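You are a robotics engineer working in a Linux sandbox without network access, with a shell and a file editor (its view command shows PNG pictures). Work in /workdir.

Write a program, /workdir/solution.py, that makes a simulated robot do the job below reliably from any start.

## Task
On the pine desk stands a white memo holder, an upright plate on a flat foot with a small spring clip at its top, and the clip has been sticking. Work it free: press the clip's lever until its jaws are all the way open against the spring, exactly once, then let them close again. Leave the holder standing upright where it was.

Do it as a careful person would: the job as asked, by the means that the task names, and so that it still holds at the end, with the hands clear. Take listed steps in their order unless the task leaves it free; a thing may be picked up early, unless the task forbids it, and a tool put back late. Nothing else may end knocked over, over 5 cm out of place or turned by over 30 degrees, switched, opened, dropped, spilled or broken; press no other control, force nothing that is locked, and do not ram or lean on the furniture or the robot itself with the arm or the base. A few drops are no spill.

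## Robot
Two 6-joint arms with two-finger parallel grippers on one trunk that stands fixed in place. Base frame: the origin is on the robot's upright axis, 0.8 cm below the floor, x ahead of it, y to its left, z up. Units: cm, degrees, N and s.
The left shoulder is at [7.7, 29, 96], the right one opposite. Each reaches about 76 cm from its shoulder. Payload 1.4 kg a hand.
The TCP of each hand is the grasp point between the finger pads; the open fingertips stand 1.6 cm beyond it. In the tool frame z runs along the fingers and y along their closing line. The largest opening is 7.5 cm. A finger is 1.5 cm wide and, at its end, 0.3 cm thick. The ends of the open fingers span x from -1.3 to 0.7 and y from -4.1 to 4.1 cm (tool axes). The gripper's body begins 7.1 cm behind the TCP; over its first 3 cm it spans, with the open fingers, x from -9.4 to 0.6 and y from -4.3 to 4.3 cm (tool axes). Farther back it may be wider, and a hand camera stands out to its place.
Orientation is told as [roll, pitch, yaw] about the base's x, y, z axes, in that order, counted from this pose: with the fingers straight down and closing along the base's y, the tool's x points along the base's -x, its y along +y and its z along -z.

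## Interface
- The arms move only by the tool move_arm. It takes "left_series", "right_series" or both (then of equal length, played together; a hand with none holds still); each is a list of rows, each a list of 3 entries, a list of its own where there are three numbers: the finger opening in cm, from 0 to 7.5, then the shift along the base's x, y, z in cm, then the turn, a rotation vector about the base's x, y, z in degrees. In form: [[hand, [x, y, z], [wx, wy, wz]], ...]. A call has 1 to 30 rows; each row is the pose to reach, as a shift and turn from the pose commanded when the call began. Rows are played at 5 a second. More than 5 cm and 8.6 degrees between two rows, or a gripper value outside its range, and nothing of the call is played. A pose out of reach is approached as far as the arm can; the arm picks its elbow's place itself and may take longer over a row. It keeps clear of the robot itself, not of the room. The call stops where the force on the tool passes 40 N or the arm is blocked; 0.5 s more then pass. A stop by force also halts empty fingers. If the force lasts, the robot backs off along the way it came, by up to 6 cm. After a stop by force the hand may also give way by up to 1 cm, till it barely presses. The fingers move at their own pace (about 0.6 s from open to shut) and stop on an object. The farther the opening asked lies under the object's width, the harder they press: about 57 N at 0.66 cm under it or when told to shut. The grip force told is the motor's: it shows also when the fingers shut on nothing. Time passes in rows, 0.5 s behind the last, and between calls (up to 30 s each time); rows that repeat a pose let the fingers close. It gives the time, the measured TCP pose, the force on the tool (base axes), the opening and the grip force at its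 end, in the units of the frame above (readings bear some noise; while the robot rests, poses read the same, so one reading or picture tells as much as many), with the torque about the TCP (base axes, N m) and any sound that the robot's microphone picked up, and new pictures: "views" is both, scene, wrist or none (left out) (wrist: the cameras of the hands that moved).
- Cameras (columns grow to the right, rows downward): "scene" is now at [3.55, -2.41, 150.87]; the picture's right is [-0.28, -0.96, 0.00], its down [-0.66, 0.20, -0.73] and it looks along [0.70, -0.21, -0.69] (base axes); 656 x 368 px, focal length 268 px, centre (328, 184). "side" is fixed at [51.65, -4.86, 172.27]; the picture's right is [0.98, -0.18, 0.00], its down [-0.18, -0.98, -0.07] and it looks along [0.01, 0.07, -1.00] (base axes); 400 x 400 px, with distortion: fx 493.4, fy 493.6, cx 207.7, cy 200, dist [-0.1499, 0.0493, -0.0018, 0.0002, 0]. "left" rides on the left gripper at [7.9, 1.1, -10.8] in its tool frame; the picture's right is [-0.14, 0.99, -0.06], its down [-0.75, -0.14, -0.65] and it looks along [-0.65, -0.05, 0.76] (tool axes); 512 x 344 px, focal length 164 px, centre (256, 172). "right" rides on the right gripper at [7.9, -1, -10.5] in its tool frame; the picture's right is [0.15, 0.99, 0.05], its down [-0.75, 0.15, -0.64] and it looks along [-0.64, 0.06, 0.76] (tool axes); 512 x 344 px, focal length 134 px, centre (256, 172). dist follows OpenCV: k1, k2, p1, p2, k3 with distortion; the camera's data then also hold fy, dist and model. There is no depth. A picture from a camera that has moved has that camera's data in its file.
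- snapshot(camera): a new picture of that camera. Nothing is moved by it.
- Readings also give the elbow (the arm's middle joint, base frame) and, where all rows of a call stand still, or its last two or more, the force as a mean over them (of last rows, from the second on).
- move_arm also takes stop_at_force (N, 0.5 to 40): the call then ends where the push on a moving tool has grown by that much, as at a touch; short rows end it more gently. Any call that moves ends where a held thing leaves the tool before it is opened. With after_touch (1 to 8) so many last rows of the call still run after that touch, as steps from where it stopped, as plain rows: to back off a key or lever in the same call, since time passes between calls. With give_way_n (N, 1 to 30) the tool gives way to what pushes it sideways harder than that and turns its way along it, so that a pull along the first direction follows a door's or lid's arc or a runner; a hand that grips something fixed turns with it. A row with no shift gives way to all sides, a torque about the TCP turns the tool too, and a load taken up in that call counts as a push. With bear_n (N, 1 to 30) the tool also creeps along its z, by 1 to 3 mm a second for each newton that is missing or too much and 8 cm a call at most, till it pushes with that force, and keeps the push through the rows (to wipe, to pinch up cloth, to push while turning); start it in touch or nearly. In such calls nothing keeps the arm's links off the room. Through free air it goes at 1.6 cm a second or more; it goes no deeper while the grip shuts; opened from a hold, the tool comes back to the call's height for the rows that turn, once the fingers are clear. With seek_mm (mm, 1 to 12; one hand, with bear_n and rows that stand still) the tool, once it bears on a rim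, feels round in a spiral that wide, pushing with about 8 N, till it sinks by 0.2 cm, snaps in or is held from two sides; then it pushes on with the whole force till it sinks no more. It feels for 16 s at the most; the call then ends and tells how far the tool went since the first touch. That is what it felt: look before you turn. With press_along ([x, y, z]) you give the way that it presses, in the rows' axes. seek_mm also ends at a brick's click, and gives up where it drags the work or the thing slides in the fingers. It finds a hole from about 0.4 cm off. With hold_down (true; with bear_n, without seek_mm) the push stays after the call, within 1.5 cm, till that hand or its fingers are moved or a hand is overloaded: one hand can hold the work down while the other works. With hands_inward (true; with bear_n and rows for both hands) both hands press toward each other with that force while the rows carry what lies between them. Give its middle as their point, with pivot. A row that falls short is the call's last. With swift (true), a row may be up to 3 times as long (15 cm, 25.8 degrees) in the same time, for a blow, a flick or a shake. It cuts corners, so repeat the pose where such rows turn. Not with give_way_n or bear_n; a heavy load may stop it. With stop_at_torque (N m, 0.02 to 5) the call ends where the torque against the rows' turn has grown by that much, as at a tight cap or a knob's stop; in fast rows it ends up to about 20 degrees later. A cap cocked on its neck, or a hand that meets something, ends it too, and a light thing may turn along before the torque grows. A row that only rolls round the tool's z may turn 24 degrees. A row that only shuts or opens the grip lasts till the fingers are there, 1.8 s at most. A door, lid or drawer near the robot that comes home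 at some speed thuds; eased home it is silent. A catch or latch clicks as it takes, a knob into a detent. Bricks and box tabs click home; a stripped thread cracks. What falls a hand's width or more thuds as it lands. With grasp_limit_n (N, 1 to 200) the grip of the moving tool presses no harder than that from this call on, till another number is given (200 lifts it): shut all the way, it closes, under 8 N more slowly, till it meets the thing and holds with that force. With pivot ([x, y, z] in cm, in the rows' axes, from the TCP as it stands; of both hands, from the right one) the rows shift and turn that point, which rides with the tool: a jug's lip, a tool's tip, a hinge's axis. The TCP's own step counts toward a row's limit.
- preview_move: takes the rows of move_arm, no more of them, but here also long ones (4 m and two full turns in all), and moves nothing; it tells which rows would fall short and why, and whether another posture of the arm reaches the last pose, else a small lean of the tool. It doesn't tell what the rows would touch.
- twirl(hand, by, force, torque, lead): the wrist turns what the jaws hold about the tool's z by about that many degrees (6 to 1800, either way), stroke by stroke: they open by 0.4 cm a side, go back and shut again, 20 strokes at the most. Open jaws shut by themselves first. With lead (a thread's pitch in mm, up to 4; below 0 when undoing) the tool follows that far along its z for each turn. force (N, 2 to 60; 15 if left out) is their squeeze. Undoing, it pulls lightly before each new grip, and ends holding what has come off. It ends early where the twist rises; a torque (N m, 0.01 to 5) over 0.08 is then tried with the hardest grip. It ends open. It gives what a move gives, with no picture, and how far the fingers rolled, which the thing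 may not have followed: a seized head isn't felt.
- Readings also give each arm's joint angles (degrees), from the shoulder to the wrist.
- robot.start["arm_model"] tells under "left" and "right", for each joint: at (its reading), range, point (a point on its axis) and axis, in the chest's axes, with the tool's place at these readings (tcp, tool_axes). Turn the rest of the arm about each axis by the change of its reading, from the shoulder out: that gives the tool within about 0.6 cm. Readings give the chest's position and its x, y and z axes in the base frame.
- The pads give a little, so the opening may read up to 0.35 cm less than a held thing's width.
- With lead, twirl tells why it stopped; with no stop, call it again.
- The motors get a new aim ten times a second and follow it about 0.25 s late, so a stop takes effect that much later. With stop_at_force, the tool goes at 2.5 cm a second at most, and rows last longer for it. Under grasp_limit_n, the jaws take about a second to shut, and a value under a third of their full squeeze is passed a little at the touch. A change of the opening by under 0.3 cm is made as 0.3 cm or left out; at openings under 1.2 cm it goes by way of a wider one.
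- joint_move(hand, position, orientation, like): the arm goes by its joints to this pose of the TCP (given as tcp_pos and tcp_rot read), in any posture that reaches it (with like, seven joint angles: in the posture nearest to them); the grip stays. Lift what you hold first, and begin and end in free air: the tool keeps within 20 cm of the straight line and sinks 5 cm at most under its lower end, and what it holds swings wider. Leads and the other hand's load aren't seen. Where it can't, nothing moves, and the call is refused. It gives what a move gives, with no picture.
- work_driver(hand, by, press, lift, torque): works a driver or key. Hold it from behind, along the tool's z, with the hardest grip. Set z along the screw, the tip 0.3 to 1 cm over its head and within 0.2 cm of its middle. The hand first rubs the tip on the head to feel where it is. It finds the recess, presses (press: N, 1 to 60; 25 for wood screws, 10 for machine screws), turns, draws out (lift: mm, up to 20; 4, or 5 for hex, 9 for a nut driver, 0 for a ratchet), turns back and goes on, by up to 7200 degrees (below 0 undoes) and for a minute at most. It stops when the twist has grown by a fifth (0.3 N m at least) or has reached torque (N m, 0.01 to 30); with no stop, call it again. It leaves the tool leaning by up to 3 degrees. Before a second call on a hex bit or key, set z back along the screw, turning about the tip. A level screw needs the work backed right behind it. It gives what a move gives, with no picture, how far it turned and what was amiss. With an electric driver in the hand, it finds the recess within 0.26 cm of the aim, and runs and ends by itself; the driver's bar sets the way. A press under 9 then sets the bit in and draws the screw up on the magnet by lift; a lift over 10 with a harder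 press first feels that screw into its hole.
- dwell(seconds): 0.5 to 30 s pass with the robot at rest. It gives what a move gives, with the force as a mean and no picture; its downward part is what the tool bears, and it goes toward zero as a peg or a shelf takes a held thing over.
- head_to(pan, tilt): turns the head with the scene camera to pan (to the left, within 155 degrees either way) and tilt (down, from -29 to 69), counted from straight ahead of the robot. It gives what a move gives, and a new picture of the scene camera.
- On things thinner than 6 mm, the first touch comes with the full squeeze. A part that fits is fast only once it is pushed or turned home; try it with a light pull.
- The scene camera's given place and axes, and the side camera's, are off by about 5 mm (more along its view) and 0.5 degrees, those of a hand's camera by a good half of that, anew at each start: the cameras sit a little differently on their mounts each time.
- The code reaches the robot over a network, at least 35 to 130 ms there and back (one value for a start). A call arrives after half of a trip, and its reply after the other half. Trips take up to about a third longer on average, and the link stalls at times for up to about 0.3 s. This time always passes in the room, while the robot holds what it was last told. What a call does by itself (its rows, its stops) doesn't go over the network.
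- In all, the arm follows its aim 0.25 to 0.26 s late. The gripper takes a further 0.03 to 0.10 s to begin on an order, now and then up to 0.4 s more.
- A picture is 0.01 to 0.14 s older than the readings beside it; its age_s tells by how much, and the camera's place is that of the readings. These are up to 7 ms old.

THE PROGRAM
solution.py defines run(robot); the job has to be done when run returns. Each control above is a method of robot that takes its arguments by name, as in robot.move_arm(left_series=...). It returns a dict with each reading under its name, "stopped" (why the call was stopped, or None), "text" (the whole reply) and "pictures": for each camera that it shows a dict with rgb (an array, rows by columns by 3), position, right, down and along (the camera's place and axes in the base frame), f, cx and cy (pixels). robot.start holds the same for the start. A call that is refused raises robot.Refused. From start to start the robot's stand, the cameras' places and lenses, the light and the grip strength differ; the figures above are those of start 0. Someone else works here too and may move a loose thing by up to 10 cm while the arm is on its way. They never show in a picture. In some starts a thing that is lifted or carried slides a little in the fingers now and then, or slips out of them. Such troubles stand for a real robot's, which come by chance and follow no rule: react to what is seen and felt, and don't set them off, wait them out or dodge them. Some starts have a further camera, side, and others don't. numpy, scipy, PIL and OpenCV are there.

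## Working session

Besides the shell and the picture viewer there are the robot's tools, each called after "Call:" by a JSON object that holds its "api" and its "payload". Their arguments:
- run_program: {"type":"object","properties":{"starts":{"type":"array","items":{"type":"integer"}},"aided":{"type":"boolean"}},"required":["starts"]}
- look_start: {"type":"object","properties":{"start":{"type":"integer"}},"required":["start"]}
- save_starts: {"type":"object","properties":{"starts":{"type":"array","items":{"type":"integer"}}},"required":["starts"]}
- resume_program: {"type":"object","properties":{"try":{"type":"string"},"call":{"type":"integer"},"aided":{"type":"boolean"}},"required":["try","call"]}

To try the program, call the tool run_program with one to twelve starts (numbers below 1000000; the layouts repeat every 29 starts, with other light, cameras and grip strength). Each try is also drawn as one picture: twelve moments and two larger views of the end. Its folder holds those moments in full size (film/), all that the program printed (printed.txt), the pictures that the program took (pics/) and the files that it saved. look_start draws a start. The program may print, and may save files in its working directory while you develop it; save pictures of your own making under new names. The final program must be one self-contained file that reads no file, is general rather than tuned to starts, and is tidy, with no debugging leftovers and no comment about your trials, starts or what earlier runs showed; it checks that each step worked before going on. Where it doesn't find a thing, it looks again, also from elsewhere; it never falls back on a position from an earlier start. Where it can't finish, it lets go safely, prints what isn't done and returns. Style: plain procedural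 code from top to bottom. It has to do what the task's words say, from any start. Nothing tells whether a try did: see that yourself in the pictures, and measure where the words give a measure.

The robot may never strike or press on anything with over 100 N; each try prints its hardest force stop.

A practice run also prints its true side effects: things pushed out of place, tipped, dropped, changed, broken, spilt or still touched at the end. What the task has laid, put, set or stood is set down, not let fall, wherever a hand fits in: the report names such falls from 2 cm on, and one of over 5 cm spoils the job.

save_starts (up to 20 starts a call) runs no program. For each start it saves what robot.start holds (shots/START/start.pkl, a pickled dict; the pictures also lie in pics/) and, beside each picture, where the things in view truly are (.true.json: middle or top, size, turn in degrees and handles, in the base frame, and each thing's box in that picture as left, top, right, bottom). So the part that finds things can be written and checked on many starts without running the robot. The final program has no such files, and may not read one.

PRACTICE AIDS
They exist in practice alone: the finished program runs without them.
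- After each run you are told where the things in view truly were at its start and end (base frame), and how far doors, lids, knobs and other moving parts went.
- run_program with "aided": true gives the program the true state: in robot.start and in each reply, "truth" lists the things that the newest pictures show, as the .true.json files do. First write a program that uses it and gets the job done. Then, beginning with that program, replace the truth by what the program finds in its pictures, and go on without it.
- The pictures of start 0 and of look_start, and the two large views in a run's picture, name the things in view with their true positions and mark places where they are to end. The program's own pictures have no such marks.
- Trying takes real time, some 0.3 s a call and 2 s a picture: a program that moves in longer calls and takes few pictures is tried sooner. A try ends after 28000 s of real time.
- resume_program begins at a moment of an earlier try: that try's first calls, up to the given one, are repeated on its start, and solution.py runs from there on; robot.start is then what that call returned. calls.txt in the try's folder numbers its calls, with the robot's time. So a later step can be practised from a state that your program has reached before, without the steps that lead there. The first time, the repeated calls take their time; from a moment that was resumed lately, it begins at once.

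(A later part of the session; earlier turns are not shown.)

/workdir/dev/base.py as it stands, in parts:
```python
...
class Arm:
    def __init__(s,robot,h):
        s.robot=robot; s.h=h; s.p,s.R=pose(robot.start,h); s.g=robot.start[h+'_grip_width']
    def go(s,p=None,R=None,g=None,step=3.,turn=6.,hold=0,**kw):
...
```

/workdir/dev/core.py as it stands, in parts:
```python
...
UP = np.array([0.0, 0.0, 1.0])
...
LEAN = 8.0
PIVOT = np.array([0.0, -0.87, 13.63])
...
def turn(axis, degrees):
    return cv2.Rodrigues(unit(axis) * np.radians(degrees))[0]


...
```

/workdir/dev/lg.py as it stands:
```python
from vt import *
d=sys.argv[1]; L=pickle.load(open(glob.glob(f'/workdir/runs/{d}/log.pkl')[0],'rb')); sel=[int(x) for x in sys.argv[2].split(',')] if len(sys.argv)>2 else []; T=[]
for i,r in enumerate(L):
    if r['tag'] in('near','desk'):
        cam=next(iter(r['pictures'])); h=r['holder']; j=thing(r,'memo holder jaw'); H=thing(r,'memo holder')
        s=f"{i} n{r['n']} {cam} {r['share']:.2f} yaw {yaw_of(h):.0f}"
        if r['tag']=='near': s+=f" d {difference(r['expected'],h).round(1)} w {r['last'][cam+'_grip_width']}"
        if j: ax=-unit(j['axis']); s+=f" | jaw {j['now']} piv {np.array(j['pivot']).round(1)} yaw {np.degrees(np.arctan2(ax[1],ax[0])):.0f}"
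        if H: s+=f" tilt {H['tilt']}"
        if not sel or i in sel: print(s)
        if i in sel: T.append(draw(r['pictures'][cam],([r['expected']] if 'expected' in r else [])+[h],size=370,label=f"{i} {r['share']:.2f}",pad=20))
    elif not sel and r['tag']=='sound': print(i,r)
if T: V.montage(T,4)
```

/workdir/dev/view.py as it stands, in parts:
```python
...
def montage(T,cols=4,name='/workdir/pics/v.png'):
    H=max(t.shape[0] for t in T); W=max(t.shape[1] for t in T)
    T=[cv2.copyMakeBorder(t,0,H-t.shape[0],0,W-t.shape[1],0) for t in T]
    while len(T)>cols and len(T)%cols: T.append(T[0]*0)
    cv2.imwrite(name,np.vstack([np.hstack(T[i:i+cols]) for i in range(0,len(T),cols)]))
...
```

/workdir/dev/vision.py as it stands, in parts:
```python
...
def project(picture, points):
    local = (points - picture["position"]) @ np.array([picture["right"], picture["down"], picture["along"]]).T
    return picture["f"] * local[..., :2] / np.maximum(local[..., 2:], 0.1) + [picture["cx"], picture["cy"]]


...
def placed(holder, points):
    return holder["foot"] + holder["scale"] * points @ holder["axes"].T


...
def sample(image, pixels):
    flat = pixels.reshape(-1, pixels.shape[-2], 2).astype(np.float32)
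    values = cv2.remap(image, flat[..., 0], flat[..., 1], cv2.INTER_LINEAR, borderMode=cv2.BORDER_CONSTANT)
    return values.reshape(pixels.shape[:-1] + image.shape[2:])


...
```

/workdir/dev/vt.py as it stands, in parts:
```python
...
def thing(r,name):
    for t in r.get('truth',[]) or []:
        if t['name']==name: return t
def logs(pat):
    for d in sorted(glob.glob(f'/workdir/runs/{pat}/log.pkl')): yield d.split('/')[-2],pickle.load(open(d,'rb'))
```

Call:
{"api": "run_program", "payload": {"starts": [24,8,4,23,12,14], "aided": true}}

```text
start 24: the program ran to its end; ended at 101 s after 67 calls; force stops 0; side effects: none; picture: runs/022_start24/film.png
truly, at the start (base frame, cm): memo holder jaw middle [71.8, 6.9, 89.4], turned to -0.0 degrees (shut 0.0, open 25.0)
truly, at the end (base frame, cm): memo holder jaw middle [71.9, 6.2, 89.4], turned to -0.0 degrees (shut 0.0, open 25.0); mouse middle [54.8, -34.9, 76.9], turned -131.0 degrees; mouse right button middle [56.2, -37.5, 77.8], slid to -0.0 (shut 0.0, open 0.2); mouse pad middle [54.3, -33.9, 75.0], turned -156.0 degrees; mouse left button middle [57.6, -35.9, 77.8], slid to -0.0 (shut 0.0, open 0.2); blue phone stand back rest middle [63.9, -22.3, 79.4], turned to 27.0 degrees (shut 10.0, open 84.0); address book middle [44.1, -48.5, 75.3], turned -128.0 degrees; blue phone stand middle [64.0, -22.3, 75.4], turned -156.0 degrees; pine desk right first drawer middle [45.2, -32.5, 63.7], slid to 0.0 (shut 0.0, open 40.0); answering machine page key middle [71.0, -31.0, 78.3], slid to -0.0 (shut 0.0, open 0.2); memo pad middle [53.9, -55.8, 77.4], turned -139.0 degrees; cordless phone end key middle [75.3, -34.2, 85.6], slid to -0.0 (shut 0.0, open 0.1); postcard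 box middle [53.9, -55.5, 75.9], turned -129.0 degrees; answering machine erase key middle [73.1, -29.5, 78.3], slid to -0.0 (shut 0.0, open 0.2); cordless phone call key middle [77.0, -32.8, 85.6], slid to -0.0 (shut 0.0, open 0.1); cordless phone middle [76.8, -34.4, 83.8], turned -143.0 degrees
truly, parts that move: memo holder jaw turns from 0 (shut) to 25 (open) degrees: -0 at the start, -0 to 25 on the way, -0 at the end; mouse left button slides from 0 (shut) to 2 (open) mm: -0 at the start, -0 to -0 on the way, -0 at the end; blue phone stand back rest turns from 10 (shut) to 84 (open) degrees: 27 at the start, 27 to 27 on the way, 27 at the end; pine desk right first drawer slides from 0 (shut) to 400 (open) mm: 0 at the start, 0 to 0 on the way, 0 at the end; answering machine page key slides from 0 (shut) to 2 (open) mm: -0 at the start, -0 to -0 on the way, -0 at the end; cordless phone end key slides from 0 (shut) to 1 (open) mm: -0 at the start, -0 to -0 on the way, -0 at the end; answering machine erase key slides from 0 (shut) to 2 (open) mm: -0 at the start, -0 to -0 on the way, -0 at the end; cordless phone call key slides from 0 (shut) to 1 (open) mm: -0 at the start, -0 to -0 on the way, -0 at the end
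Done.
[plan left 5.0 20 2 30 24.9] [finger [-0.3  0.   0.3] 30] 1:1.8/3.5/0.1 3:8.3/10.3/0.1 5:12.3/14.9/0.1 7:18.7/20.8/0.1 <thud> 10:24.9/27.1/-0.0 13:25.0/26.3/-0.0 16:25.0/26.0/0.0 19:25.0/26.6/0.0 [shut 0.162 0.249] [miss [ 0.  -0.7 -0.1 19.2]] [end [ 0.  -0.4 17.8]] min share 0.75

start 8: the program ran to its end; ended at 99 s after 69 calls; force stops 0; side effects: none; picture: runs/022_start8/film.png
truly, at the start (base frame, cm): memo holder jaw middle [67.6, 14.0, 89.6], turned to -0.0 degrees (shut 0.0, open 25.0); blue phone stand back rest middle [61.6, -15.6, 79.5], turned to 27.0 degrees (shut 10.0, open 84.0); memo holder middle [67.9, 14.9, 82.1], turned -19.0 degrees; blue phone stand middle [61.6, -15.6, 75.4], turned -95.0 degrees
truly, at the end (base frame, cm): memo holder jaw middle [67.3, 13.6, 89.6], turned to -0.0 degrees (shut 0.0, open 25.0); mouse middle [57.2, -31.1, 76.8], turned -118.0 degrees; mouse right button middle [59.2, -33.5, 77.7], slid to -0.0 (shut 0.0, open 0.2); mouse pad middle [56.6, -30.3, 74.9], turned -143.0 degrees; mouse left button middle [60.2, -31.5, 77.7], slid to -0.0 (shut 0.0, open 0.2); blue phone stand back rest middle [61.6, -15.6, 79.5], turned to 27.0 degrees (shut 10.0, open 84.0); memo pad middle [53.6, -48.6, 77.3], turned -136.0 degrees; postcard box middle [53.6, -48.3, 75.8], turned -126.0 degrees; blue phone stand middle [61.6, -15.6, 75.4], turned -95.0 degrees; memo holder middle [67.7, 14.5, 82.1], turned -20.0 degrees; pine desk right first drawer middle [43.6, -25.8, 63.6], slid to 0.0 (shut 0.0, open 40.0); cordless phone end key middle [73.8, -25.8, 85.5], slid to -0.0 (shut 0.0, open 0.1); answering machine page key middle [69.3, -22.9, 78.2], slid to -0.0 (shut 0.0, open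 0.2); ballpoint pen middle [62.9, -50.2, 81.9], turned -130.0 degrees; ballpoint pen middle [61.9, -51.5, 81.9], turned -130.0 degrees; cordless phone three key middle [73.5, -26.0, 83.5], slid to -0.0 (shut 0.0, open 0.1)
truly, parts that move: memo holder jaw turns from 0 (shut) to 25 (open) degrees: -0 at the start, -0 to 25 on the way, -0 at the end; blue phone stand back rest turns from 10 (shut) to 84 (open) degrees: 27 at the start, 27 to 27 on the way, 27 at the end; pine desk right first drawer slides from 0 (shut) to 400 (open) mm: 0 at the start, 0 to 0 on the way, 0 at the end; answering machine page key slides from 0 (shut) to 2 (open) mm: -0 at the start, -0 to -0 on the way, -0 at the end; cordless phone end key slides from 0 (shut) to 1 (open) mm: -0 at the start, -0 to -0 on the way, -0 at the end; mouse right button slides from 0 (shut) to 2 (open) mm: -0 at the start, -0 to -0 on the way, -0 at the end; mouse left button slides from 0 (shut) to 2 (open) mm: -0 at the start, -0 to -0 on the way, -0 at the end; keyboard down key slides from 0 (shut) to 3 (open) mm: -0 at the start, -0 to -0 on the way, -0 at the end
Done.
[plan left 25.0 -30 0 20 20.3] [finger [ 0.1  0.  -0. ] 20] 1:-0.0/-1.1/0.0 3:5.2/5.2/-0.0 5:11.2/11.3/0.0 7:15.8/17.8/0.0 10:23.3/24.6/-0.0 <thud> 13:25.0/25.7/0.1 16:25.0/25.1/0.1 19:25.0/26.3/0.1 [shut 0.101 0.293] [miss [-0.3 -0.3  0.  -0.7]] [end [-0.3 -0.4 -1.3]] min share 0.7

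start 4: the program ran to its end; ended at 115 s after 81 calls; force stops 0; side effects: none; picture: runs/022_start4/film.png
truly, at the start (base frame, cm): memo holder jaw middle [70.0, 10.4, 87.2], turned to -0.0 degrees (shut 0.0, open 25.0)
truly, at the end (base frame, cm): memo holder jaw middle [69.5, 10.1, 87.2], turned to -0.0 degrees (shut 0.0, open 25.0); mouse middle [56.6, -34.8, 76.2], turned -119.0 degrees; mouse pad middle [56.1, -34.0, 74.3], turned -144.0 degrees; mouse right button middle [58.5, -37.1, 77.1], slid to -0.0 (shut 0.0, open 0.2); mouse left button middle [59.6, -35.2, 77.1], slid to -0.0 (shut 0.0, open 0.2); blue phone stand back rest middle [63.0, -20.1, 78.7], turned to 27.0 degrees (shut 10.0, open 84.0); address book middle [44.7, -46.9, 74.7], turned -124.0 degrees; blue phone stand middle [63.0, -20.1, 74.7], turned -94.0 degrees; pine desk right first drawer middle [44.9, -30.9, 63.0], slid to 0.0 (shut 0.0, open 40.0); answering machine page key middle [70.6, -27.9, 77.6], slid to -0.0 (shut 0.0, open 0.2); memo pad middle [54.9, -53.7, 76.9], turned -135.0 degrees; postcard box middle [55.0, -53.3, 75.2], turned -125.0 degrees; answering machine erase key middle [72.5, -26.2, 77.6], slid to -0.0 (shut 0.0, open 0.2); cordless phone middle [76.6, -30.9, 83.1], turned -139.0 degrees; memo holder middle [69.2, 10.9, 80.6], turned 20.0 degrees; answering machine play key middle [74.5, -24.5, 77.6], slid to -0.0 (shut 0.0, open 0.2)
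truly, parts that move: memo holder jaw turns from 0 (shut) to 25 (open) degrees: -0 at the start, -0 to 25 on the way, -0 at the end; mouse left button slides from 0 (shut) to 2 (open) mm: -0 at the start, -0 to -0 on the way, -0 at the end; blue phone stand back rest turns from 10 (shut) to 84 (open) degrees: 27 at the start, 27 to 27 on the way, 27 at the end; pine desk right first drawer slides from 0 (shut) to 400 (open) mm: 0 at the start, 0 to 0 on the way, 0 at the end; answering machine page key slides from 0 (shut) to 2 (open) mm: -0 at the start, -0 to -0 on the way, -0 at the end; answering machine erase key slides from 0 (shut) to 2 (open) mm: -0 at the start, -0 to -0 on the way, -0 at the end; answering machine play key slides from 0 (shut) to 2 (open) mm: -0 at the start, -0 to -0 on the way, -0 at the end; keyboard down key slides from 0 (shut) to 3 (open) mm: -0 at the start, -0 to -0 on the way, -0 at the end
Trouble: a move was stopped: stopped in row 3 (left hand): the arm was blocked (arm near the other arm); the commanded pose is now the measured one
Not done: the jaws were not seen all the way open; the jaws were not seen shut again
[plan left 25.0 -75 2 25 20.1] [finger [-0.2 -0.1  0.4] 25] 1:-0.0/-6.0/0.1 3:-0.0/-6.3/0.0 5:-0.0/-7.0/0.1 7:0.5/-6.2/0.1 10:1.6/-3.3/0.1 13:2.8/-0.8/0.3 16:3.8/0.7/0.3 19:6.0/0.6/0.1 22:9.1/3.0/0.1 <thud> 25:25.0/17.4/0.3 [miss [-0.3 -0.3  0.1 -0.4]] [end [-0.4 -0.4 -0.1]] min share 0.69

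start 23: the program crashed; ended at 230 s after 150 calls; force stops 0; side effects: memo holder was pushed out of place; memo holder is still touched; memo holder jaw is still touched; picture: runs/022_start23/film.png
truly, at the start (base frame, cm): memo holder jaw middle [68.6, 13.8, 88.6], turned to -0.0 degrees (shut 0.0, open 25.0); mouse middle [51.9, -28.1, 76.6], turned -92.0 degrees; mouse pad middle [51.0, -27.6, 74.7], turned -117.0 degrees; mouse left button middle [54.8, -27.0, 77.6], slid to -0.0 (shut 0.0, open 0.2); mouse right button middle [54.7, -29.3, 77.6], slid to -0.0 (shut 0.0, open 0.2); blue phone stand back rest middle [63.1, -16.5, 79.5], turned to 27.0 degrees (shut 10.0, open 84.0); memo holder middle [68.4, 14.7, 81.5], turned 14.0 degrees; blue phone stand middle [63.2, -16.5, 75.2], turned -137.0 degrees; pine desk right first drawer middle [43.5, -27.9, 63.4], slid to 0.0 (shut 0.0, open 40.0)
truly, at the end (base frame, cm): memo holder jaw middle [40.1, 21.3, 103.3], turned to 18.7 degrees (shut 0.0, open 25.0); memo holder middle [39.0, 24.8, 97.2], turned -19.0 degrees; mouse middle [51.9, -28.1, 76.6], turned -92.0 degrees; mouse left button middle [54.8, -27.0, 77.6], slid to -0.0 (shut 0.0, open 0.2); mouse right button middle [54.7, -29.3, 77.6], slid to -0.0 (shut 0.0, open 0.2); mouse pad middle [51.0, -27.6, 74.7], turned -117.0 degrees; address book middle [43.3, -43.9, 75.1], turned -124.0 degrees; blue phone stand back rest middle [63.1, -16.5, 79.5], turned to 27.0 degrees (shut 10.0, open 84.0); memo pad middle [53.6, -50.7, 77.1], turned -135.0 degrees; blue phone stand middle [63.2, -16.5, 75.2], turned -137.0 degrees; pine desk right first drawer middle [43.5, -27.9, 63.4], slid to 0.0 (shut 0.0, open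 40.0); postcard box middle [53.6, -50.3, 75.6], turned -125.0 degrees; answering machine page key middle [69.1, -24.8, 78.0], slid to -0.0 (shut 0.0, open 0.2); cordless phone end key middle [73.6, -27.7, 85.3], slid to -0.0 (shut 0.0, open 0.1); answering machine erase key middle [71.1, -23.1, 78.0], slid to -0.0 (shut 0.0, open 0.2); cordless phone call key middle [75.3, -26.2, 85.3], slid to -0.0 (shut 0.0, open 0.1)
truly, parts that move: memo holder jaw turns from 0 (shut) to 25 (open) degrees: -0 at the start, -0 to 25 on the way, 18.7 at the end; mouse left button slides from 0 (shut) to 2 (open) mm: -0 at the start, -0 to -0 on the way, -0 at the end; mouse right button slides from 0 (shut) to 2 (open) mm: -0 at the start, -0 to -0 on the way, -0 at the end; blue phone stand back rest turns from 10 (shut) to 84 (open) degrees: 27 at the start, 27 to 27 on the way, 27 at the end; pine desk right first drawer slides from 0 (shut) to 400 (open) mm: 0 at the start, 0 to 0 on the way, 0 at the end; answering machine page key slides from 0 (shut) to 2 (open) mm: -0 at the start, -0 to -0 on the way, -0 at the end; cordless phone end key slides from 0 (shut) to 1 (open) mm: -0 at the start, -0 to -0 on the way, -0 at the end; answering machine erase key slides from 0 (shut) to 2 (open) mm: -0 at the start, -0 to -0 on the way, -0 at the end
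Trouble: the plate is not flat between the fingers
Trouble: the plate is not flat between the fingers
Trouble: the plate is not flat between the fingers
Trouble: no upright holder is in sight
[width 0.86] [width 0.88] [width 0.88] [width 0.72] [width 0.72] [width 0.72] [width 0.86] [width 0.86] [width 0.86] [plan left 25.0 -75 4 20 22.3] [finger [-0.4  0.1  0.3] 20] 1:0.1/-2.7/0.2 3:0.4/-2.8/0.2 5:0.9/-2.8/0.2 7:1.6/-2.6/0.2 10:3.8/-0.3/0.2 13:4.6/-0.6/0.2 16:5.9/0.3/0.3 19:10.1/6.8/0.2 <thud> 22:25.0/18.2/0.2 25:25.0/18.3/0.2 28:25.0/17.1/0.2 [shut 0.44 0.173] [miss [ 0.8 -2.9  0.3 -0.9]] min share 0.36
Traceback (most recent call last):
  File "solution.py", line 895, in run
    try: _run(_Spy(robot))
         ~~~~^^^^^^^^^^^^^
  File "solution.py", line 850, in run
    TRACE(rig, "end", difference(first, holder).round(1)[[0, 1, 5]])
                      ~~~~~~~~~~^^^^^^^^^^^^^^^
  File "solution.py", line 416, in difference
    return np.r_[on_holder(end, MIDDLE) - on_holder(start, MIDDLE), turn_between(start["axes"], end["axes"])]
                 ~~~~~~~~~^^^^^^^^^^^^^
  File "solution.py", line 155, in on_holder
    return holder["foot"] + holder["axes"] @ (holder["scale"] * np.asarray(point))
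           ~~~~~~^^^^^^^^
TypeError: 'NoneType' object is not subscriptable

start 12: the program ran to its end; ended at 166 s after 97 calls; force stops 0; side effects: none; picture: runs/022_start12/film.png
truly, at the start (base frame, cm): memo holder jaw middle [69.2, 2.3, 87.9], turned to -0.0 degrees (shut 0.0, open 25.0); blue phone stand back rest middle [58.0, -28.0, 79.6], turned to 27.0 degrees (shut 10.0, open 84.0); blue phone stand middle [58.0, -28.0, 75.5], turned -103.0 degrees; mouse middle [50.5, -40.6, 77.0], turned -114.0 degrees; mouse pad middle [49.8, -39.9, 75.1], turned -139.0 degrees; pine desk right first drawer middle [38.5, -35.2, 63.8], slid to 0.0 (shut 0.0, open 40.0)
truly, at the end (base frame, cm): memo holder jaw middle [70.2, 2.7, 87.9], turned to -0.0 degrees (shut 0.0, open 25.0); blue phone stand back rest middle [58.0, -28.0, 79.6], turned to 27.0 degrees (shut 10.0, open 84.0); mouse middle [50.5, -40.6, 77.0], turned -114.0 degrees; mouse left button middle [53.6, -40.8, 77.9], slid to -0.0 (shut 0.0, open 0.2); mouse pad middle [49.8, -39.9, 75.1], turned -139.0 degrees; mouse right button middle [52.7, -42.8, 77.9], slid to -0.0 (shut 0.0, open 0.2); blue phone stand middle [58.0, -28.0, 75.5], turned -103.0 degrees; address book middle [35.6, -50.9, 75.5], turned -134.0 degrees; answering machine page key middle [64.3, -36.6, 78.4], slid to -0.0 (shut 0.0, open 0.2); cordless phone end key middle [68.2, -40.1, 85.7], slid to -0.0 (shut 0.0, open 0.1); answering machine erase key middle [66.5, -35.2, 78.4], slid to -0.0 (shut 0.0, open 0.2); cordless phone call key middle [70.1, -39.0, 85.7], slid to -0.0 (shut 0.0, open 0.1); pine desk right first drawer middle [38.5, -35.2, 63.8], slid to 0.0 (shut 0.0, open 40.0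); cordless phone middle [69.7, -40.5, 83.9], turned -149.0 degrees; answering machine play key middle [68.8, -33.9, 78.4], slid to -0.0 (shut 0.0, open 0.2); keyboard number pad three key middle [69.7, -25.5, 76.9], slid to -0.0 (shut 0.0, open 0.3)
truly, parts that move: memo holder jaw turns from 0 (shut) to 25 (open) degrees: -0 at the start, -0 to -0 on the way, -0 at the end; blue phone stand back rest turns from 10 (shut) to 84 (open) degrees: 27 at the start, 27 to 27 on the way, 27 at the end; pine desk right first drawer slides from 0 (shut) to 400 (open) mm: 0 at the start, 0 to 0 on the way, 0 at the end; answering machine page key slides from 0 (shut) to 2 (open) mm: -0 at the start, -0 to -0 on the way, -0 at the end; cordless phone end key slides from 0 (shut) to 1 (open) mm: -0 at the start, -0 to -0 on the way, -0 at the end; answering machine erase key slides from 0 (shut) to 2 (open) mm: -0 at the start, -0 to -0 on the way, -0 at the end; cordless phone call key slides from 0 (shut) to 1 (open) mm: -0 at the start, -0 to -0 on the way, -0 at the end; answering machine play key slides from 0 (shut) to 2 (open) mm: -0 at the start, -0 to -0 on the way, -0 at the end
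Trouble: the plate is not flat between the fingers
Trouble: the plate is not flat between the fingers
Trouble: the plate is not flat between the fingers
Trouble: the left hand does not see the holder where it should be
Trouble: the left hand does not see the holder where it should be
Not done: the lever was not pressed; the jaws were not seen all the way open; the jaws were not seen shut again
[width 0.94] [width 0.94] [width 0.94] [width 0.94] [width 0.94] [width 0.94] [width 0.94] [width 0.94] [width 0.94] [miss [ 0.4  0.3  0.2 22.5]] [end [ 1.   0.8 19.5]] min share 0.27

start 14: the program ran to its end; ended at 104 s after 65 calls; force stops 0; side effects: none; picture: runs/022_start14/film.png
truly, at the start (base frame, cm): memo holder jaw middle [75.2, -1.6, 87.7], turned to -0.0 degrees (shut 0.0, open 25.0); mouse middle [53.7, -42.4, 76.7], turned -105.0 degrees; mouse pad middle [52.9, -41.7, 74.8], turned -130.0 degrees; mouse left button middle [56.7, -42.0, 77.7], slid to -0.0 (shut 0.0, open 0.2); blue phone stand back rest middle [66.2, -31.3, 79.4], turned to 27.0 degrees (shut 10.0, open 84.0)
truly, at the end (base frame, cm): memo holder jaw middle [74.6, -2.2, 87.7], turned to -0.0 degrees (shut 0.0, open 25.0); mouse middle [53.7, -42.4, 76.7], turned -105.0 degrees; mouse left button middle [56.7, -42.0, 77.7], slid to -0.0 (shut 0.0, open 0.2); mouse pad middle [52.9, -41.7, 74.8], turned -130.0 degrees; mouse right button middle [56.2, -44.2, 77.7], slid to -0.0 (shut 0.0, open 0.2); blue phone stand back rest middle [66.2, -31.3, 79.4], turned to 27.0 degrees (shut 10.0, open 84.0); blue phone stand middle [66.2, -31.3, 75.3], turned -154.0 degrees; address book middle [42.8, -55.0, 75.2], turned -132.0 degrees; pine desk right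 first drawer middle [45.2, -39.2, 63.6], slid to 0.0 (shut 0.0, open 40.0); answering machine page key middle [71.0, -39.9, 78.1], slid to -0.0 (shut 0.0, open 0.2); answering machine erase key middle [73.2, -38.5, 78.1], slid to -0.0 (shut 0.0, open 0.2); cordless phone call key middle [76.9, -42.1, 85.4], slid to -0.0 (shut 0.0, open 0.1); answering machine play key middle [75.4, -37.0, 78.1], slid to -0.0 (shut 0.0, open 0.2); keyboard number pad three key middle [76.1, -28.6, 76.6], slid to -0.0 (shut 0.0, open 0.3); cordless phone middle [76.6, -43.7, 83.6], turned -147.0 degrees
truly, parts that move: memo holder jaw turns from 0 (shut) to 25 (open) degrees: -0 at the start, -0 to 25 on the way, -0 at the end; mouse left button slides from 0 (shut) to 2 (open) mm: -0 at the start, -0 to -0 on the way, -0 at the end; blue phone stand back rest turns from 10 (shut) to 84 (open) degrees: 27 at the start, 27 to 27 on the way, 27 at the end; mouse right button slides from 0 (shut) to 2 (open) mm: -0 at the start, -0 to -0 on the way, -0 at the end; pine desk right first drawer slides from 0 (shut) to 400 (open) mm: 0 at the start, 0 to 0 on the way, 0 at the end; answering machine page key slides from 0 (shut) to 2 (open) mm: -0 at the start, -0 to -0 on the way, -0 at the end; answering machine erase key slides from 0 (shut) to 2 (open) mm: -0 at the start, -0 to -0 on the way, -0 at the end; cordless phone call key slides from 0 (shut) to 1 (open) mm: -0 at the start, -0 to -0 on the way, -0 at the end
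Done.
[plan left 5.0 0 4 30 22.3] [finger [-0.4 -0.3  0.4] 30] 1:0.4/-0.5/-0.1 3:5.8/4.8/-0.1 5:11.0/10.5/-0.0 7:16.7/17.9/-0.1 <thud> 10:24.8/25.9/-0.2 13:25.0/26.1/-0.1 16:25.0/25.4/-0.1 19:25.0/25.6/-0.1 [shut 0.104 0.336] [miss [-0.5 -0.5  0.1 10.1]] [end [-0.7 -0.4  8.5]] min share 0.76
```

```bash
cd /workdir/dev && python lg.py 022_start23 | cut -c1-170
```

```text
1 n2 scene 0.94 yaw 11 | jaw -0.0 piv [68.6 13.9 88.1] yaw 13 tilt 0
3 n4 left 0.91 yaw 18 d [ 1.6 -1.5 -2.  -4.9  0.1  6.9] w 7.51 | jaw -0.0 piv [68.6 13.9 88.1] yaw 13 tilt 0
5 n6 left 0.86 yaw 14 d [ 0.5  1.   0.6 -2.3 -0.9 -3.7] w 7.51 | jaw -0.0 piv [68.6 13.9 88.1] yaw 13 tilt 0
7 n8 left 0.81 yaw 15 d [-0.4  0.1  0.5  0.   0.2  0.8] w 7.51 | jaw -0.0 piv [68.6 13.9 88.1] yaw 13 tilt 0
11 n12 left 0.90 yaw 15 d [-0.  -0.3  0.1 -0.1 -0.1  0. ] w 7.51 | jaw -0.0 piv [68.6 13.9 88.1] yaw 13 tilt 0
26 n24 scene 0.96 yaw 10 | jaw -0.0 piv [68.6 14.  88.1] yaw 12 tilt 0
28 n26 left 0.56 yaw 18 d [ 1.3 -0.9 -1.8 -4.   1.1  8.3] w 7.49 | jaw -0.0 piv [68.6 14.  88.1] yaw 12 tilt 0
29 n26 left 0.71 yaw 21 d [ 2.6 -0.8 -3.5 -4.6 -2.4 10.8] w 7.49 | jaw -0.0 piv [68.6 14.  88.1] yaw 12 tilt 0
31 n28 left 0.67 yaw 20 d [ 1.1  1.3  1.7  0.2  0.8 -1.3] w 7.49 | jaw -0.0 piv [68.6 14.  88.1] yaw 12 tilt 0
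32 n28 left 0.71 yaw 20 d [-0.7  0.4  2.4 -3.1  1.2 -0.7] w 7.49 | jaw -0.0 piv [68.6 14.  88.1] yaw 12 tilt 0
34 n30 left 0.51 yaw 18 d [ 0.1 -0.3  0.1 -0.2 -1.3 -1. ] w 7.49 | jaw -0.0 piv [68.6 14.  88.1] yaw 12 tilt 0
35 n30 left 0.46 yaw 17 d [-0.2 -0.5  0.2 -0.3 -1.2 -2.3] w 7.49 | jaw -0.0 piv [68.6 14.  88.1] yaw 12 tilt 0
50 n42 scene 0.92 yaw 11 | jaw -0.0 piv [68.6 14.  88.1] yaw 14 tilt 0
52 n44 left 0.84 yaw 18 d [ 1.6 -1.2 -2.2 -6.7 -0.3  7.4] w 7.51 | jaw -0.0 piv [68.6 14.  88.1] yaw 14 tilt 0
54 n46 left 0.89 yaw 15 d [ 0.6  0.8  0.8 -0.7 -0.4 -3. ] w 7.51 | jaw -0.0 piv [68.6 14.  88.1] yaw 14 tilt 0
56 n48 left 0.89 yaw 16 d [-0.4  0.   0.4  0.2  0.1  0.5] w 7.51 | jaw -0.0 piv [68.6 14.  88.1] yaw 14 tilt 0
60 n52 left 0.88 yaw 16 d [-0.1 -0.4  0.   0.1 -0.1 -0.2] w 7.51 | jaw -0.0 piv [68.6 14.  88.1] yaw 14 tilt 0
62 n54 left 0.78 yaw 16 d [ 0.   0.  -0.1  0.   0.1  0.1] w 7.51 | jaw -0.0 piv [68.6 14.  88.1] yaw 14 tilt 0
77 n66 scene 0.95 yaw 9 | jaw -0.0 piv [68.7 13.7 88.1] yaw 13 tilt 0
79 n68 left 0.67 yaw 19 d [ 1.2 -1.  -1.8 -4.4  1.1  9.6] w 7.47 | jaw -0.0 piv [68.7 13.7 88.1] yaw 13 tilt 0
80 n68 left 0.77 yaw 21 d [ 2.8 -0.9 -4.  -4.2 -4.  11.2] w 7.47 | jaw -0.0 piv [68.7 13.7 88.1] yaw 13 tilt 0
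82 n70 left 0.79 yaw 14 d [-0.   0.6  2.7 -1.6  1.5 -6.1] w 7.47 | jaw -0.0 piv [68.7 13.7 88.1] yaw 13 tilt 0
85 n73 left 0.80 yaw 14 d [-1.  -0.5  0.4 -1.3  1.2 -0.7] w 7.47 | jaw -0.0 piv [68.7 13.7 88.1] yaw 13 tilt 0
87 n75 left 0.87 yaw 14 d [-0.  -0.1  0.1 -0.2  0.3  0. ] w 7.47 | jaw -0.0 piv [68.7 13.7 88.1] yaw 13 tilt 0
90 n78 left 0.96 yaw 14 d [-0.   0.1  0.1 -0.8  0.2  0.7] w 0.36 | jaw -0.0 piv [68.8 13.8 88.2] yaw 13 tilt 1
94 n81 left 1.00 yaw -61 d [-0.   0.1 -0.   0.7 -0.5  0.2] w 0.34 | jaw -0.0 piv [66.8 13.3 88.3] yaw -63 tilt 3
100 n90 right 0.59 yaw -63 d [ 0.   2.4  2.5  0.3 -3.3 -2.7] w 0.0 | jaw -0.0 piv [66.8 13.3 88.3] yaw -63 tilt 3
101 n90 right 0.83 yaw -61 d [-0.1  2.6  1.7  7.  -8.2 -1.2] w 0.0 | jaw -0.0 piv [66.8 13.3 88.3] yaw -63 tilt 3
104 n92 right 0.85 yaw -61 d [-0.2 -0.4 -0.2  0.  -0.3  0.1] w 0.0 | jaw -0.0 piv [66.8 13.3 88.3] yaw -63 tilt 3
107 n95 right 0.87 yaw -62 d [ 0.1 -0.4 -0.1  0.1 -0.3 -0.2] w 0.0 | jaw -0.0 piv [66.8 13.3 88.3] yaw -63 tilt 3
109 n97 right 0.92 yaw -62 d [ 0.  -0.1 -0.   0.1 -0.1  0. ] w 0.0 | jaw -0.0 piv [66.8 13.3 88.3] yaw -63 tilt 3
112 n100 right 0.85 yaw -61 d [ 0.2  0.2  0.  -0.2 -0.1  0.3] w 0.0 | jaw 0.1 piv [67.  13.6 88.3] yaw -62 tilt 3
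115 n102 right 0.87 yaw -61 d [ 0.2  0.1 -0.  -0.2  0.1 -0.1] w 0.0 | jaw 0.4 piv [67.2 13.8 88.3] yaw -62 tilt 3
118 n104 right 0.88 yaw -61 d [ 0.1  0.1 -0.  -0.1  0.2  0.3] w 0.0 | jaw 0.9 piv [67.3 13.9 88.3] yaw -62 tilt 3
121 n106 right 0.85 yaw -61 d [ 0.2  0.1 -0.  -0.3 -0.1  0.5] w 0.0 | jaw 1.6 piv [67.4 14.  88.3] yaw -61 tilt 3
124 n108 right 0.83 yaw -60 d [ 0.1  0.  -0.  -0.2  0.5  0.7] w 0.0 | jaw 3.8 piv [67.6 14.2 88.3] yaw -61 tilt 3
127 n111 right 0.85 yaw -60 d [ 0.   0.   0.   0.  -0.  -0.1] w 0.0 | jaw 4.6 piv [67.5 14.2 88.3] yaw -61 tilt 2
130 n114 right 0.85 yaw -60 d [ 0.  -0.1 -0.  -0.2 -0.  -0.1] w 0.0 | jaw 5.9 piv [67.5 14.1 88.3] yaw -61 tilt 2
133 n117 right 0.91 yaw -60 d [-0.1 -0.2 -0.   0.1 -0.   0.4] w 0.0 | jaw 10.1 piv [67.5 14.  88.3] yaw -61 tilt 3
136 n120 right 0.92 yaw -61 d [-0.2 -0.5 -0.1 -0.8 -0.2 -1.2] w 0.0 | jaw 25.0 piv [67.2 13.5 88.2] yaw -61 tilt 2
139 n123 right 0.83 yaw -61 d [ 0.  -0.1 -0.  -0.3 -0.2 -0.2] w 0.0 | jaw 25.0 piv [67.2 13.5 88.2] yaw -62 tilt 1
142 n126 right 0.85 yaw -61 d [ 0.   0.   0.   0.1  0.2 -0.1] w 0.0 | jaw 25.0 piv [67.2 13.5 88.2] yaw -62 tilt 1
146 n129 right 0.91 yaw -63 d [-0.9 -0.6 -0.  -1.2  0.2 -1.7] w 0.0 | jaw 19.0 piv [66.1 12.8 88.2] yaw -64 tilt 2
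151 n133 left 0.58 yaw -67 d [ 0.1  0.2  0.2 -1.5  1.4 -4.1] w 0.32 | jaw 19.0 piv [66.2 12.8 88.2] yaw -64 tilt 2
152 n133 left 0.99 yaw -63 d [-0.  -0.   0.1 -0.1 -0.6 -0.4] w 0.32 | jaw 19.0 piv [66.2 12.8 88.2] yaw -64 tilt 2
155 n136 left 0.95 yaw 13 d [ 0.   0.  -0.1  0.1  0.  -0.1] w 0.34 | jaw 18.9 piv [68.2 13.4 88.2] yaw 12 tilt 1
157 n138 left 0.98 yaw 15 d [ 0.   0.1  0.  -0.2 -0.  -0. ] w 0.34 | jaw 18.9 piv [68.6 13.7 88.2] yaw 14 tilt 1
162 n143 left 0.36 yaw 12 d [ 0.  -1.3  0.5  0.  -0.1 -2.6] w 7.51 | jaw 18.8 piv [69.3 10.4 88.2] yaw 15 tilt 3
163 n143 left 0.84 yaw 14 d [ 1.  -2.9  0.4  2.6 -0.2 -0.8] w 7.51 | jaw 18.8 piv [69.3 10.4 88.2] yaw 15 tilt 3
167 n146 scene 0.65 yaw -50 | jaw 18.7 piv [ 40.   21.5 102.8] yaw -19 tilt 26
168 n147 scene 0.69 yaw -90 | jaw 18.7 piv [ 40.   21.5 102.8] yaw -19 tilt 26
169 n148 scene 0.72 yaw -109 | jaw 18.7 piv [ 40.   21.5 102.8] yaw -19 tilt 26
170 n149 scene 0.70 yaw -24 | jaw 18.7 piv [ 40.   21.5 102.8] yaw -19 tilt 26
171 n150 scene 0.71 yaw -90 | jaw 18.7 piv [ 40.   21.5 102.8] yaw -19 tilt 26
```

View /workdir/runs/022_start23/film.png

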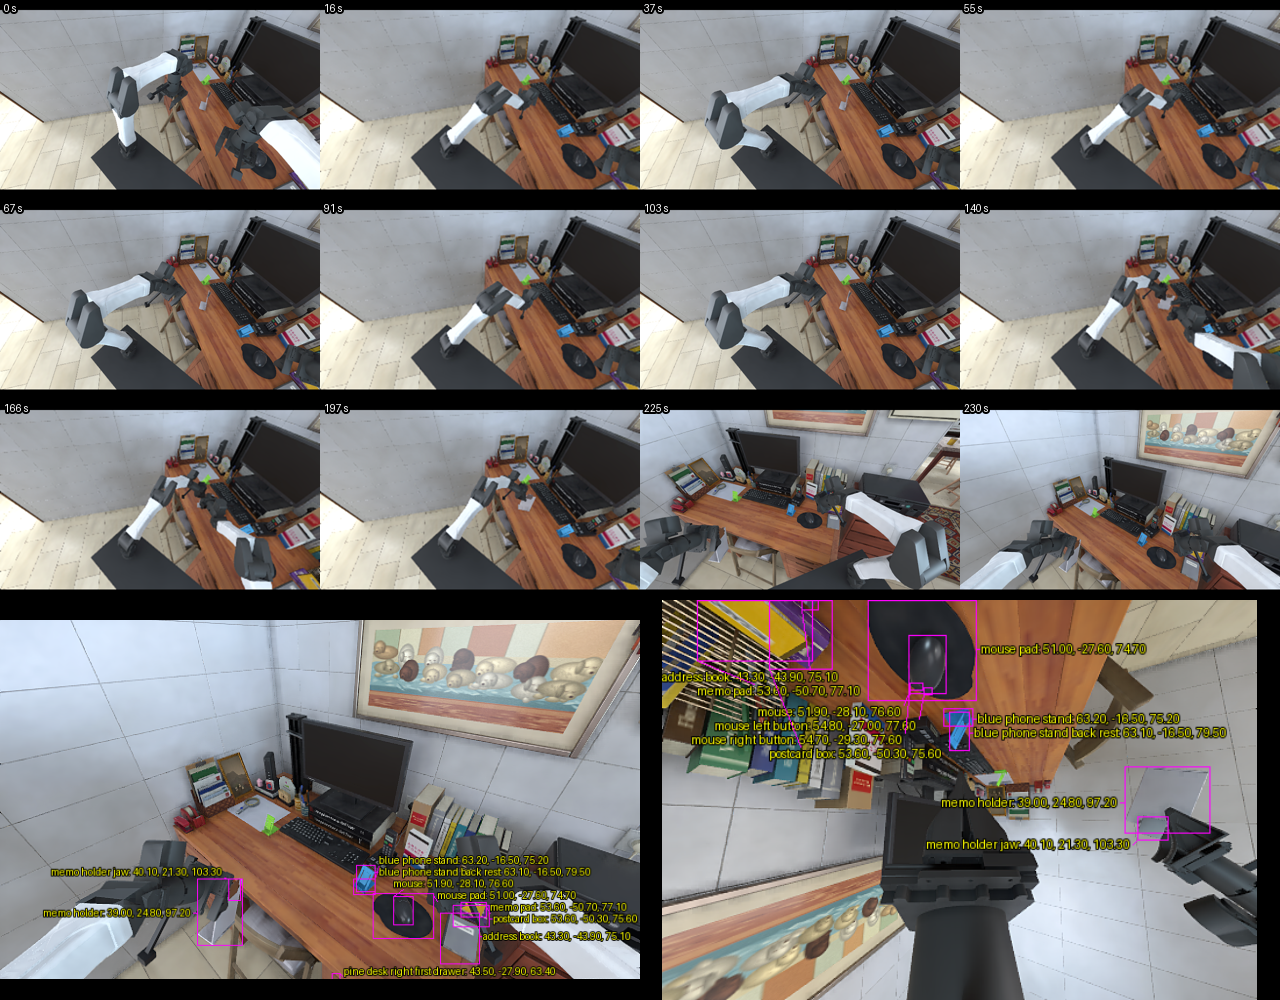

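```bash
cd /workdir/dev && python lg.py 022_start23 11,62,87,90,109,133,146,152 | cut -c1-170; cat vt.py | head -60
```

```text
11 n12 left 0.90 yaw 15 d [-0.  -0.3  0.1 -0.1 -0.1  0. ] w 7.51 | jaw -0.0 piv [68.6 13.9 88.1] yaw 13 tilt 0
62 n54 left 0.78 yaw 16 d [ 0.   0.  -0.1  0.   0.1  0.1] w 7.51 | jaw -0.0 piv [68.6 14.  88.1] yaw 14 tilt 0
87 n75 left 0.87 yaw 14 d [-0.  -0.1  0.1 -0.2  0.3  0. ] w 7.47 | jaw -0.0 piv [68.7 13.7 88.1] yaw 13 tilt 0
90 n78 left 0.96 yaw 14 d [-0.   0.1  0.1 -0.8  0.2  0.7] w 0.36 | jaw -0.0 piv [68.8 13.8 88.2] yaw 13 tilt 1
109 n97 right 0.92 yaw -62 d [ 0.  -0.1 -0.   0.1 -0.1  0. ] w 0.0 | jaw -0.0 piv [66.8 13.3 88.3] yaw -63 tilt 3
133 n117 right 0.91 yaw -60 d [-0.1 -0.2 -0.   0.1 -0.   0.4] w 0.0 | jaw 10.1 piv [67.5 14.  88.3] yaw -61 tilt 3
146 n129 right 0.91 yaw -63 d [-0.9 -0.6 -0.  -1.2  0.2 -1.7] w 0.0 | jaw 19.0 piv [66.1 12.8 88.2] yaw -64 tilt 2
152 n133 left 0.99 yaw -63 d [-0.  -0.   0.1 -0.1 -0.6 -0.4] w 0.32 | jaw 19.0 piv [66.2 12.8 88.2] yaw -64 tilt 2
import pickle,glob,sys,time,types,json
import kin, view as V
exec(open('core.py').read()+open('plan.py').read()+open('vision.py').read())
np.set_printoptions(suppress=True,linewidth=170,precision=2)
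def draw(pic,hs,size=300,label='',opened=0,pad=12):
    pic=dict(pic,position=np.array(pic['position']))
    P=np.vstack([outline(pic,h,white_parts()+[lever_part()],[],0.5)[1] for h in hs[-1:]]); c=(P.min(0)+P.max(0))/2; r=np.ptp(P,axis=0).max()/2+pad; s=size/(2*r)
    M=np.array([[s,0,size/2-s*c[0]],[0,s,size/2-s*c[1]]]); im=cv2.warpAffine((255*(pic['rgb'][...,::-1]/255.)**0.8).astype('u1'),M,(size,size),flags=cv2.INTER_CUBIC)
    for h,col in zip(hs[::-1],((0,255,0),(255,0,255))):
        for pts,cc in ((outline(pic,h,white_parts(),[lever_part()],0.6)[1],col),(outline(pic,h,[lever_part()],[],0.6)[1],(255,255,0) if col[0]==0 else col)):
            for p in pts: cv2.circle(im,tuple(np.round((M@[*p,1])*8).astype(int).tolist()),8,cc,-1,cv2.LINE_AA,3)
    im=np.ascontiguousarray(V.upright(pic,im)); cv2.putText(im,label,(4,14),0,0.45,(0,255,255),1); return im
def thing(r,name):
    for t in r.get('truth',[]) or []:
        if t['name']==name: return t
def logs(pat):
    for d in sorted(glob.glob(f'/workdir/runs/{pat}/log.pkl')): yield d.split('/')[-2],pickle.load(open(d,'rb'))
```

View /workdir/pics/v.png

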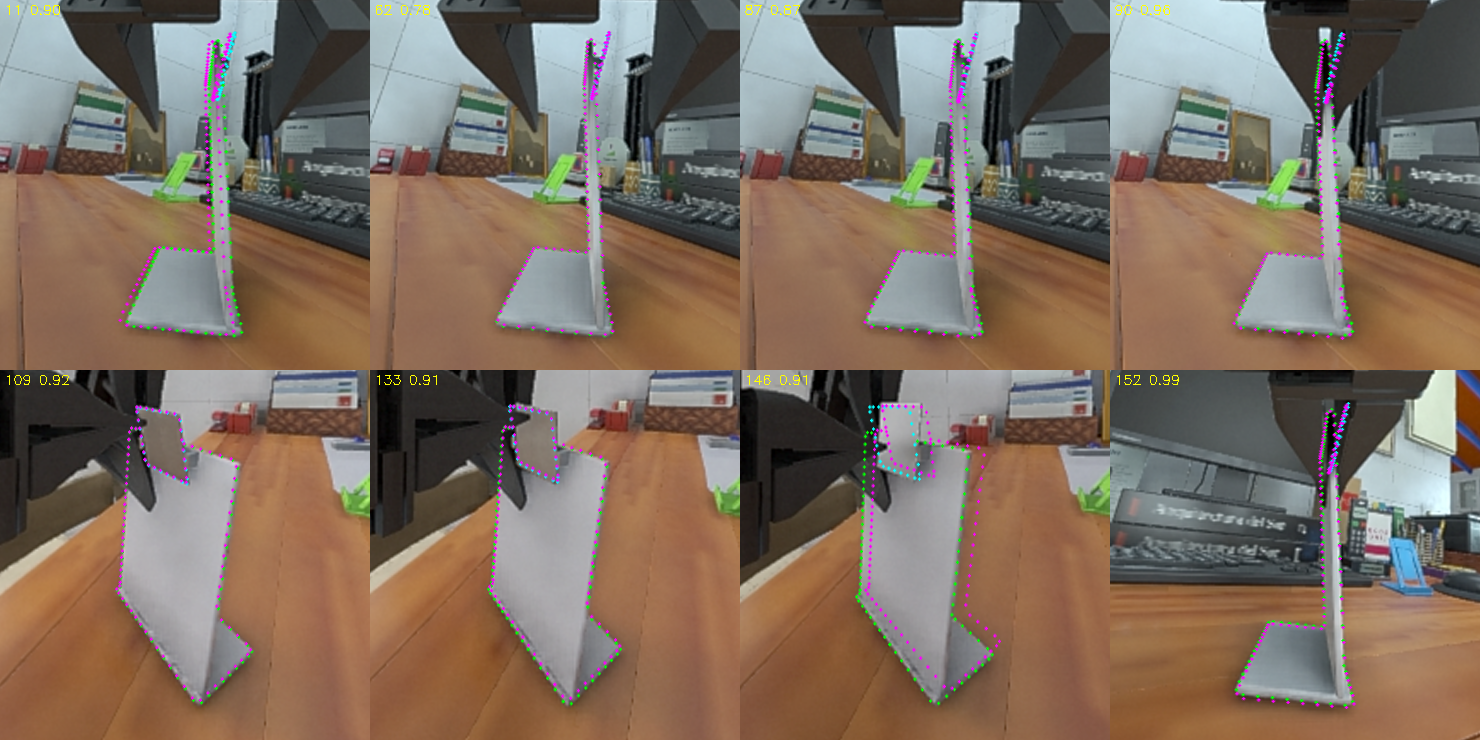

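```bash
cd /workdir/dev && cat > rect.py <<'E'
from vt import *
T=[]
def rect(pic,h,label):
    pic=dict(pic,position=np.array(pic['position'])); S=36
    rising=turn([1,0,0],-LEAN)@UP; behind=np.cross(rising,[1,0,0]); o=PIVOT+0.58*behind
    u,v=np.meshgrid(np.arange(-5,5,1/S),np.arange(3,-6,-1/S))
    P=o+u[...,None]*np.array([1,0,0])+v[...,None]*rising
    im=sample(pic['rgb'],project(pic,placed(h,P)))[...,::-1]; im=(255*(im/255.)**0.6).astype('u1').copy()
    for a in range(-4,5):
        for b in range(-5,3): cv2.circle(im,(int((a+5)*S),int((3-b)*S)),1 if a and b else 2,(0,0,255),-1)
    cv2.putText(im,label,(4,14),0,0.45,(0,255,255),1); return im
for pat in sys.argv[1:]:
  for name,L in logs(pat):
    E=[e for e in L if e['tag']=='near' and e['last'][next(iter(e['pictures']))+'_grip_width']<0.1]
    if len(E)<3: continue
    k=[i for i,e in enumerate(L) if e['tag']=='trace' and e['a'][0]=='finger'][0]
    e=[e for e in L[k:] if e['tag']=='near'][1]; cam=next(iter(e['pictures']))
    plan=[e['a'] for e in L if e['tag']=='trace' and e['a'][0]=='plan'][0]
    j=thing(e,'memo holder jaw'); H=[thing(x,'memo holder') for x in L if thing(x,'memo holder')]
    print(name,plan,'scale',round(e['holder']['scale'],3),j and j.get('size'),H and H[0].get('size'))
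    T.append(rect(e['pictures'][cam],e['holder'],f"{name[9:]} p{plan[2]} s{e['holder']['scale']:.2f}"))
V.montage(T,4)
E
python rect.py '021*' '022*' 
```

```text
021_start26 ('plan', 'left', 25.0, -35, 4, 30, np.float64(19.6)) scale 0.986 None [8.3, 4.9, 13.8]
021_start27 ('plan', 'left', 25.0, -70, 4, 30, np.float64(20.3)) scale 0.992 None [8.3, 4.9, 13.7]
021_start30 ('plan', 'left', 25.0, -65, 0, 30, np.float64(20.0)) scale 1.035 None [8.8, 5.2, 14.5]
021_start5 ('plan', 'left', 25.0, -70, 2, 30, np.float64(19.9)) scale 0.958 None [7.9, 4.7, 13.1]
021_start54 ('plan', 'left', 25.0, -35, 4, 30, np.float64(19.2)) scale 0.946 None [8.1, 4.8, 13.4]
022_start14 ('plan', 'left', 5.0, 0, 4, 30, np.float64(22.3)) scale 0.936 None [7.9, 4.6, 13.0]
022_start23 ('plan', 'left', 25.0, -75, 4, 20, np.float64(22.3)) scale 1.029 None [8.5, 5.0, 14.0]
022_start24 ('plan', 'left', 5.0, 20, 2, 30, np.float64(24.9)) scale 1.026 None [8.8, 5.2, 14.5]
022_start4 ('plan', 'left', 25.0, -75, 2, 25, np.float64(20.1)) scale 0.979 None [7.9, 4.7, 13.1]
022_start8 ('plan', 'left', 25.0, -30, 0, 20, np.float64(20.3)) scale 1.032 None [9.0, 5.3, 14.8]
```

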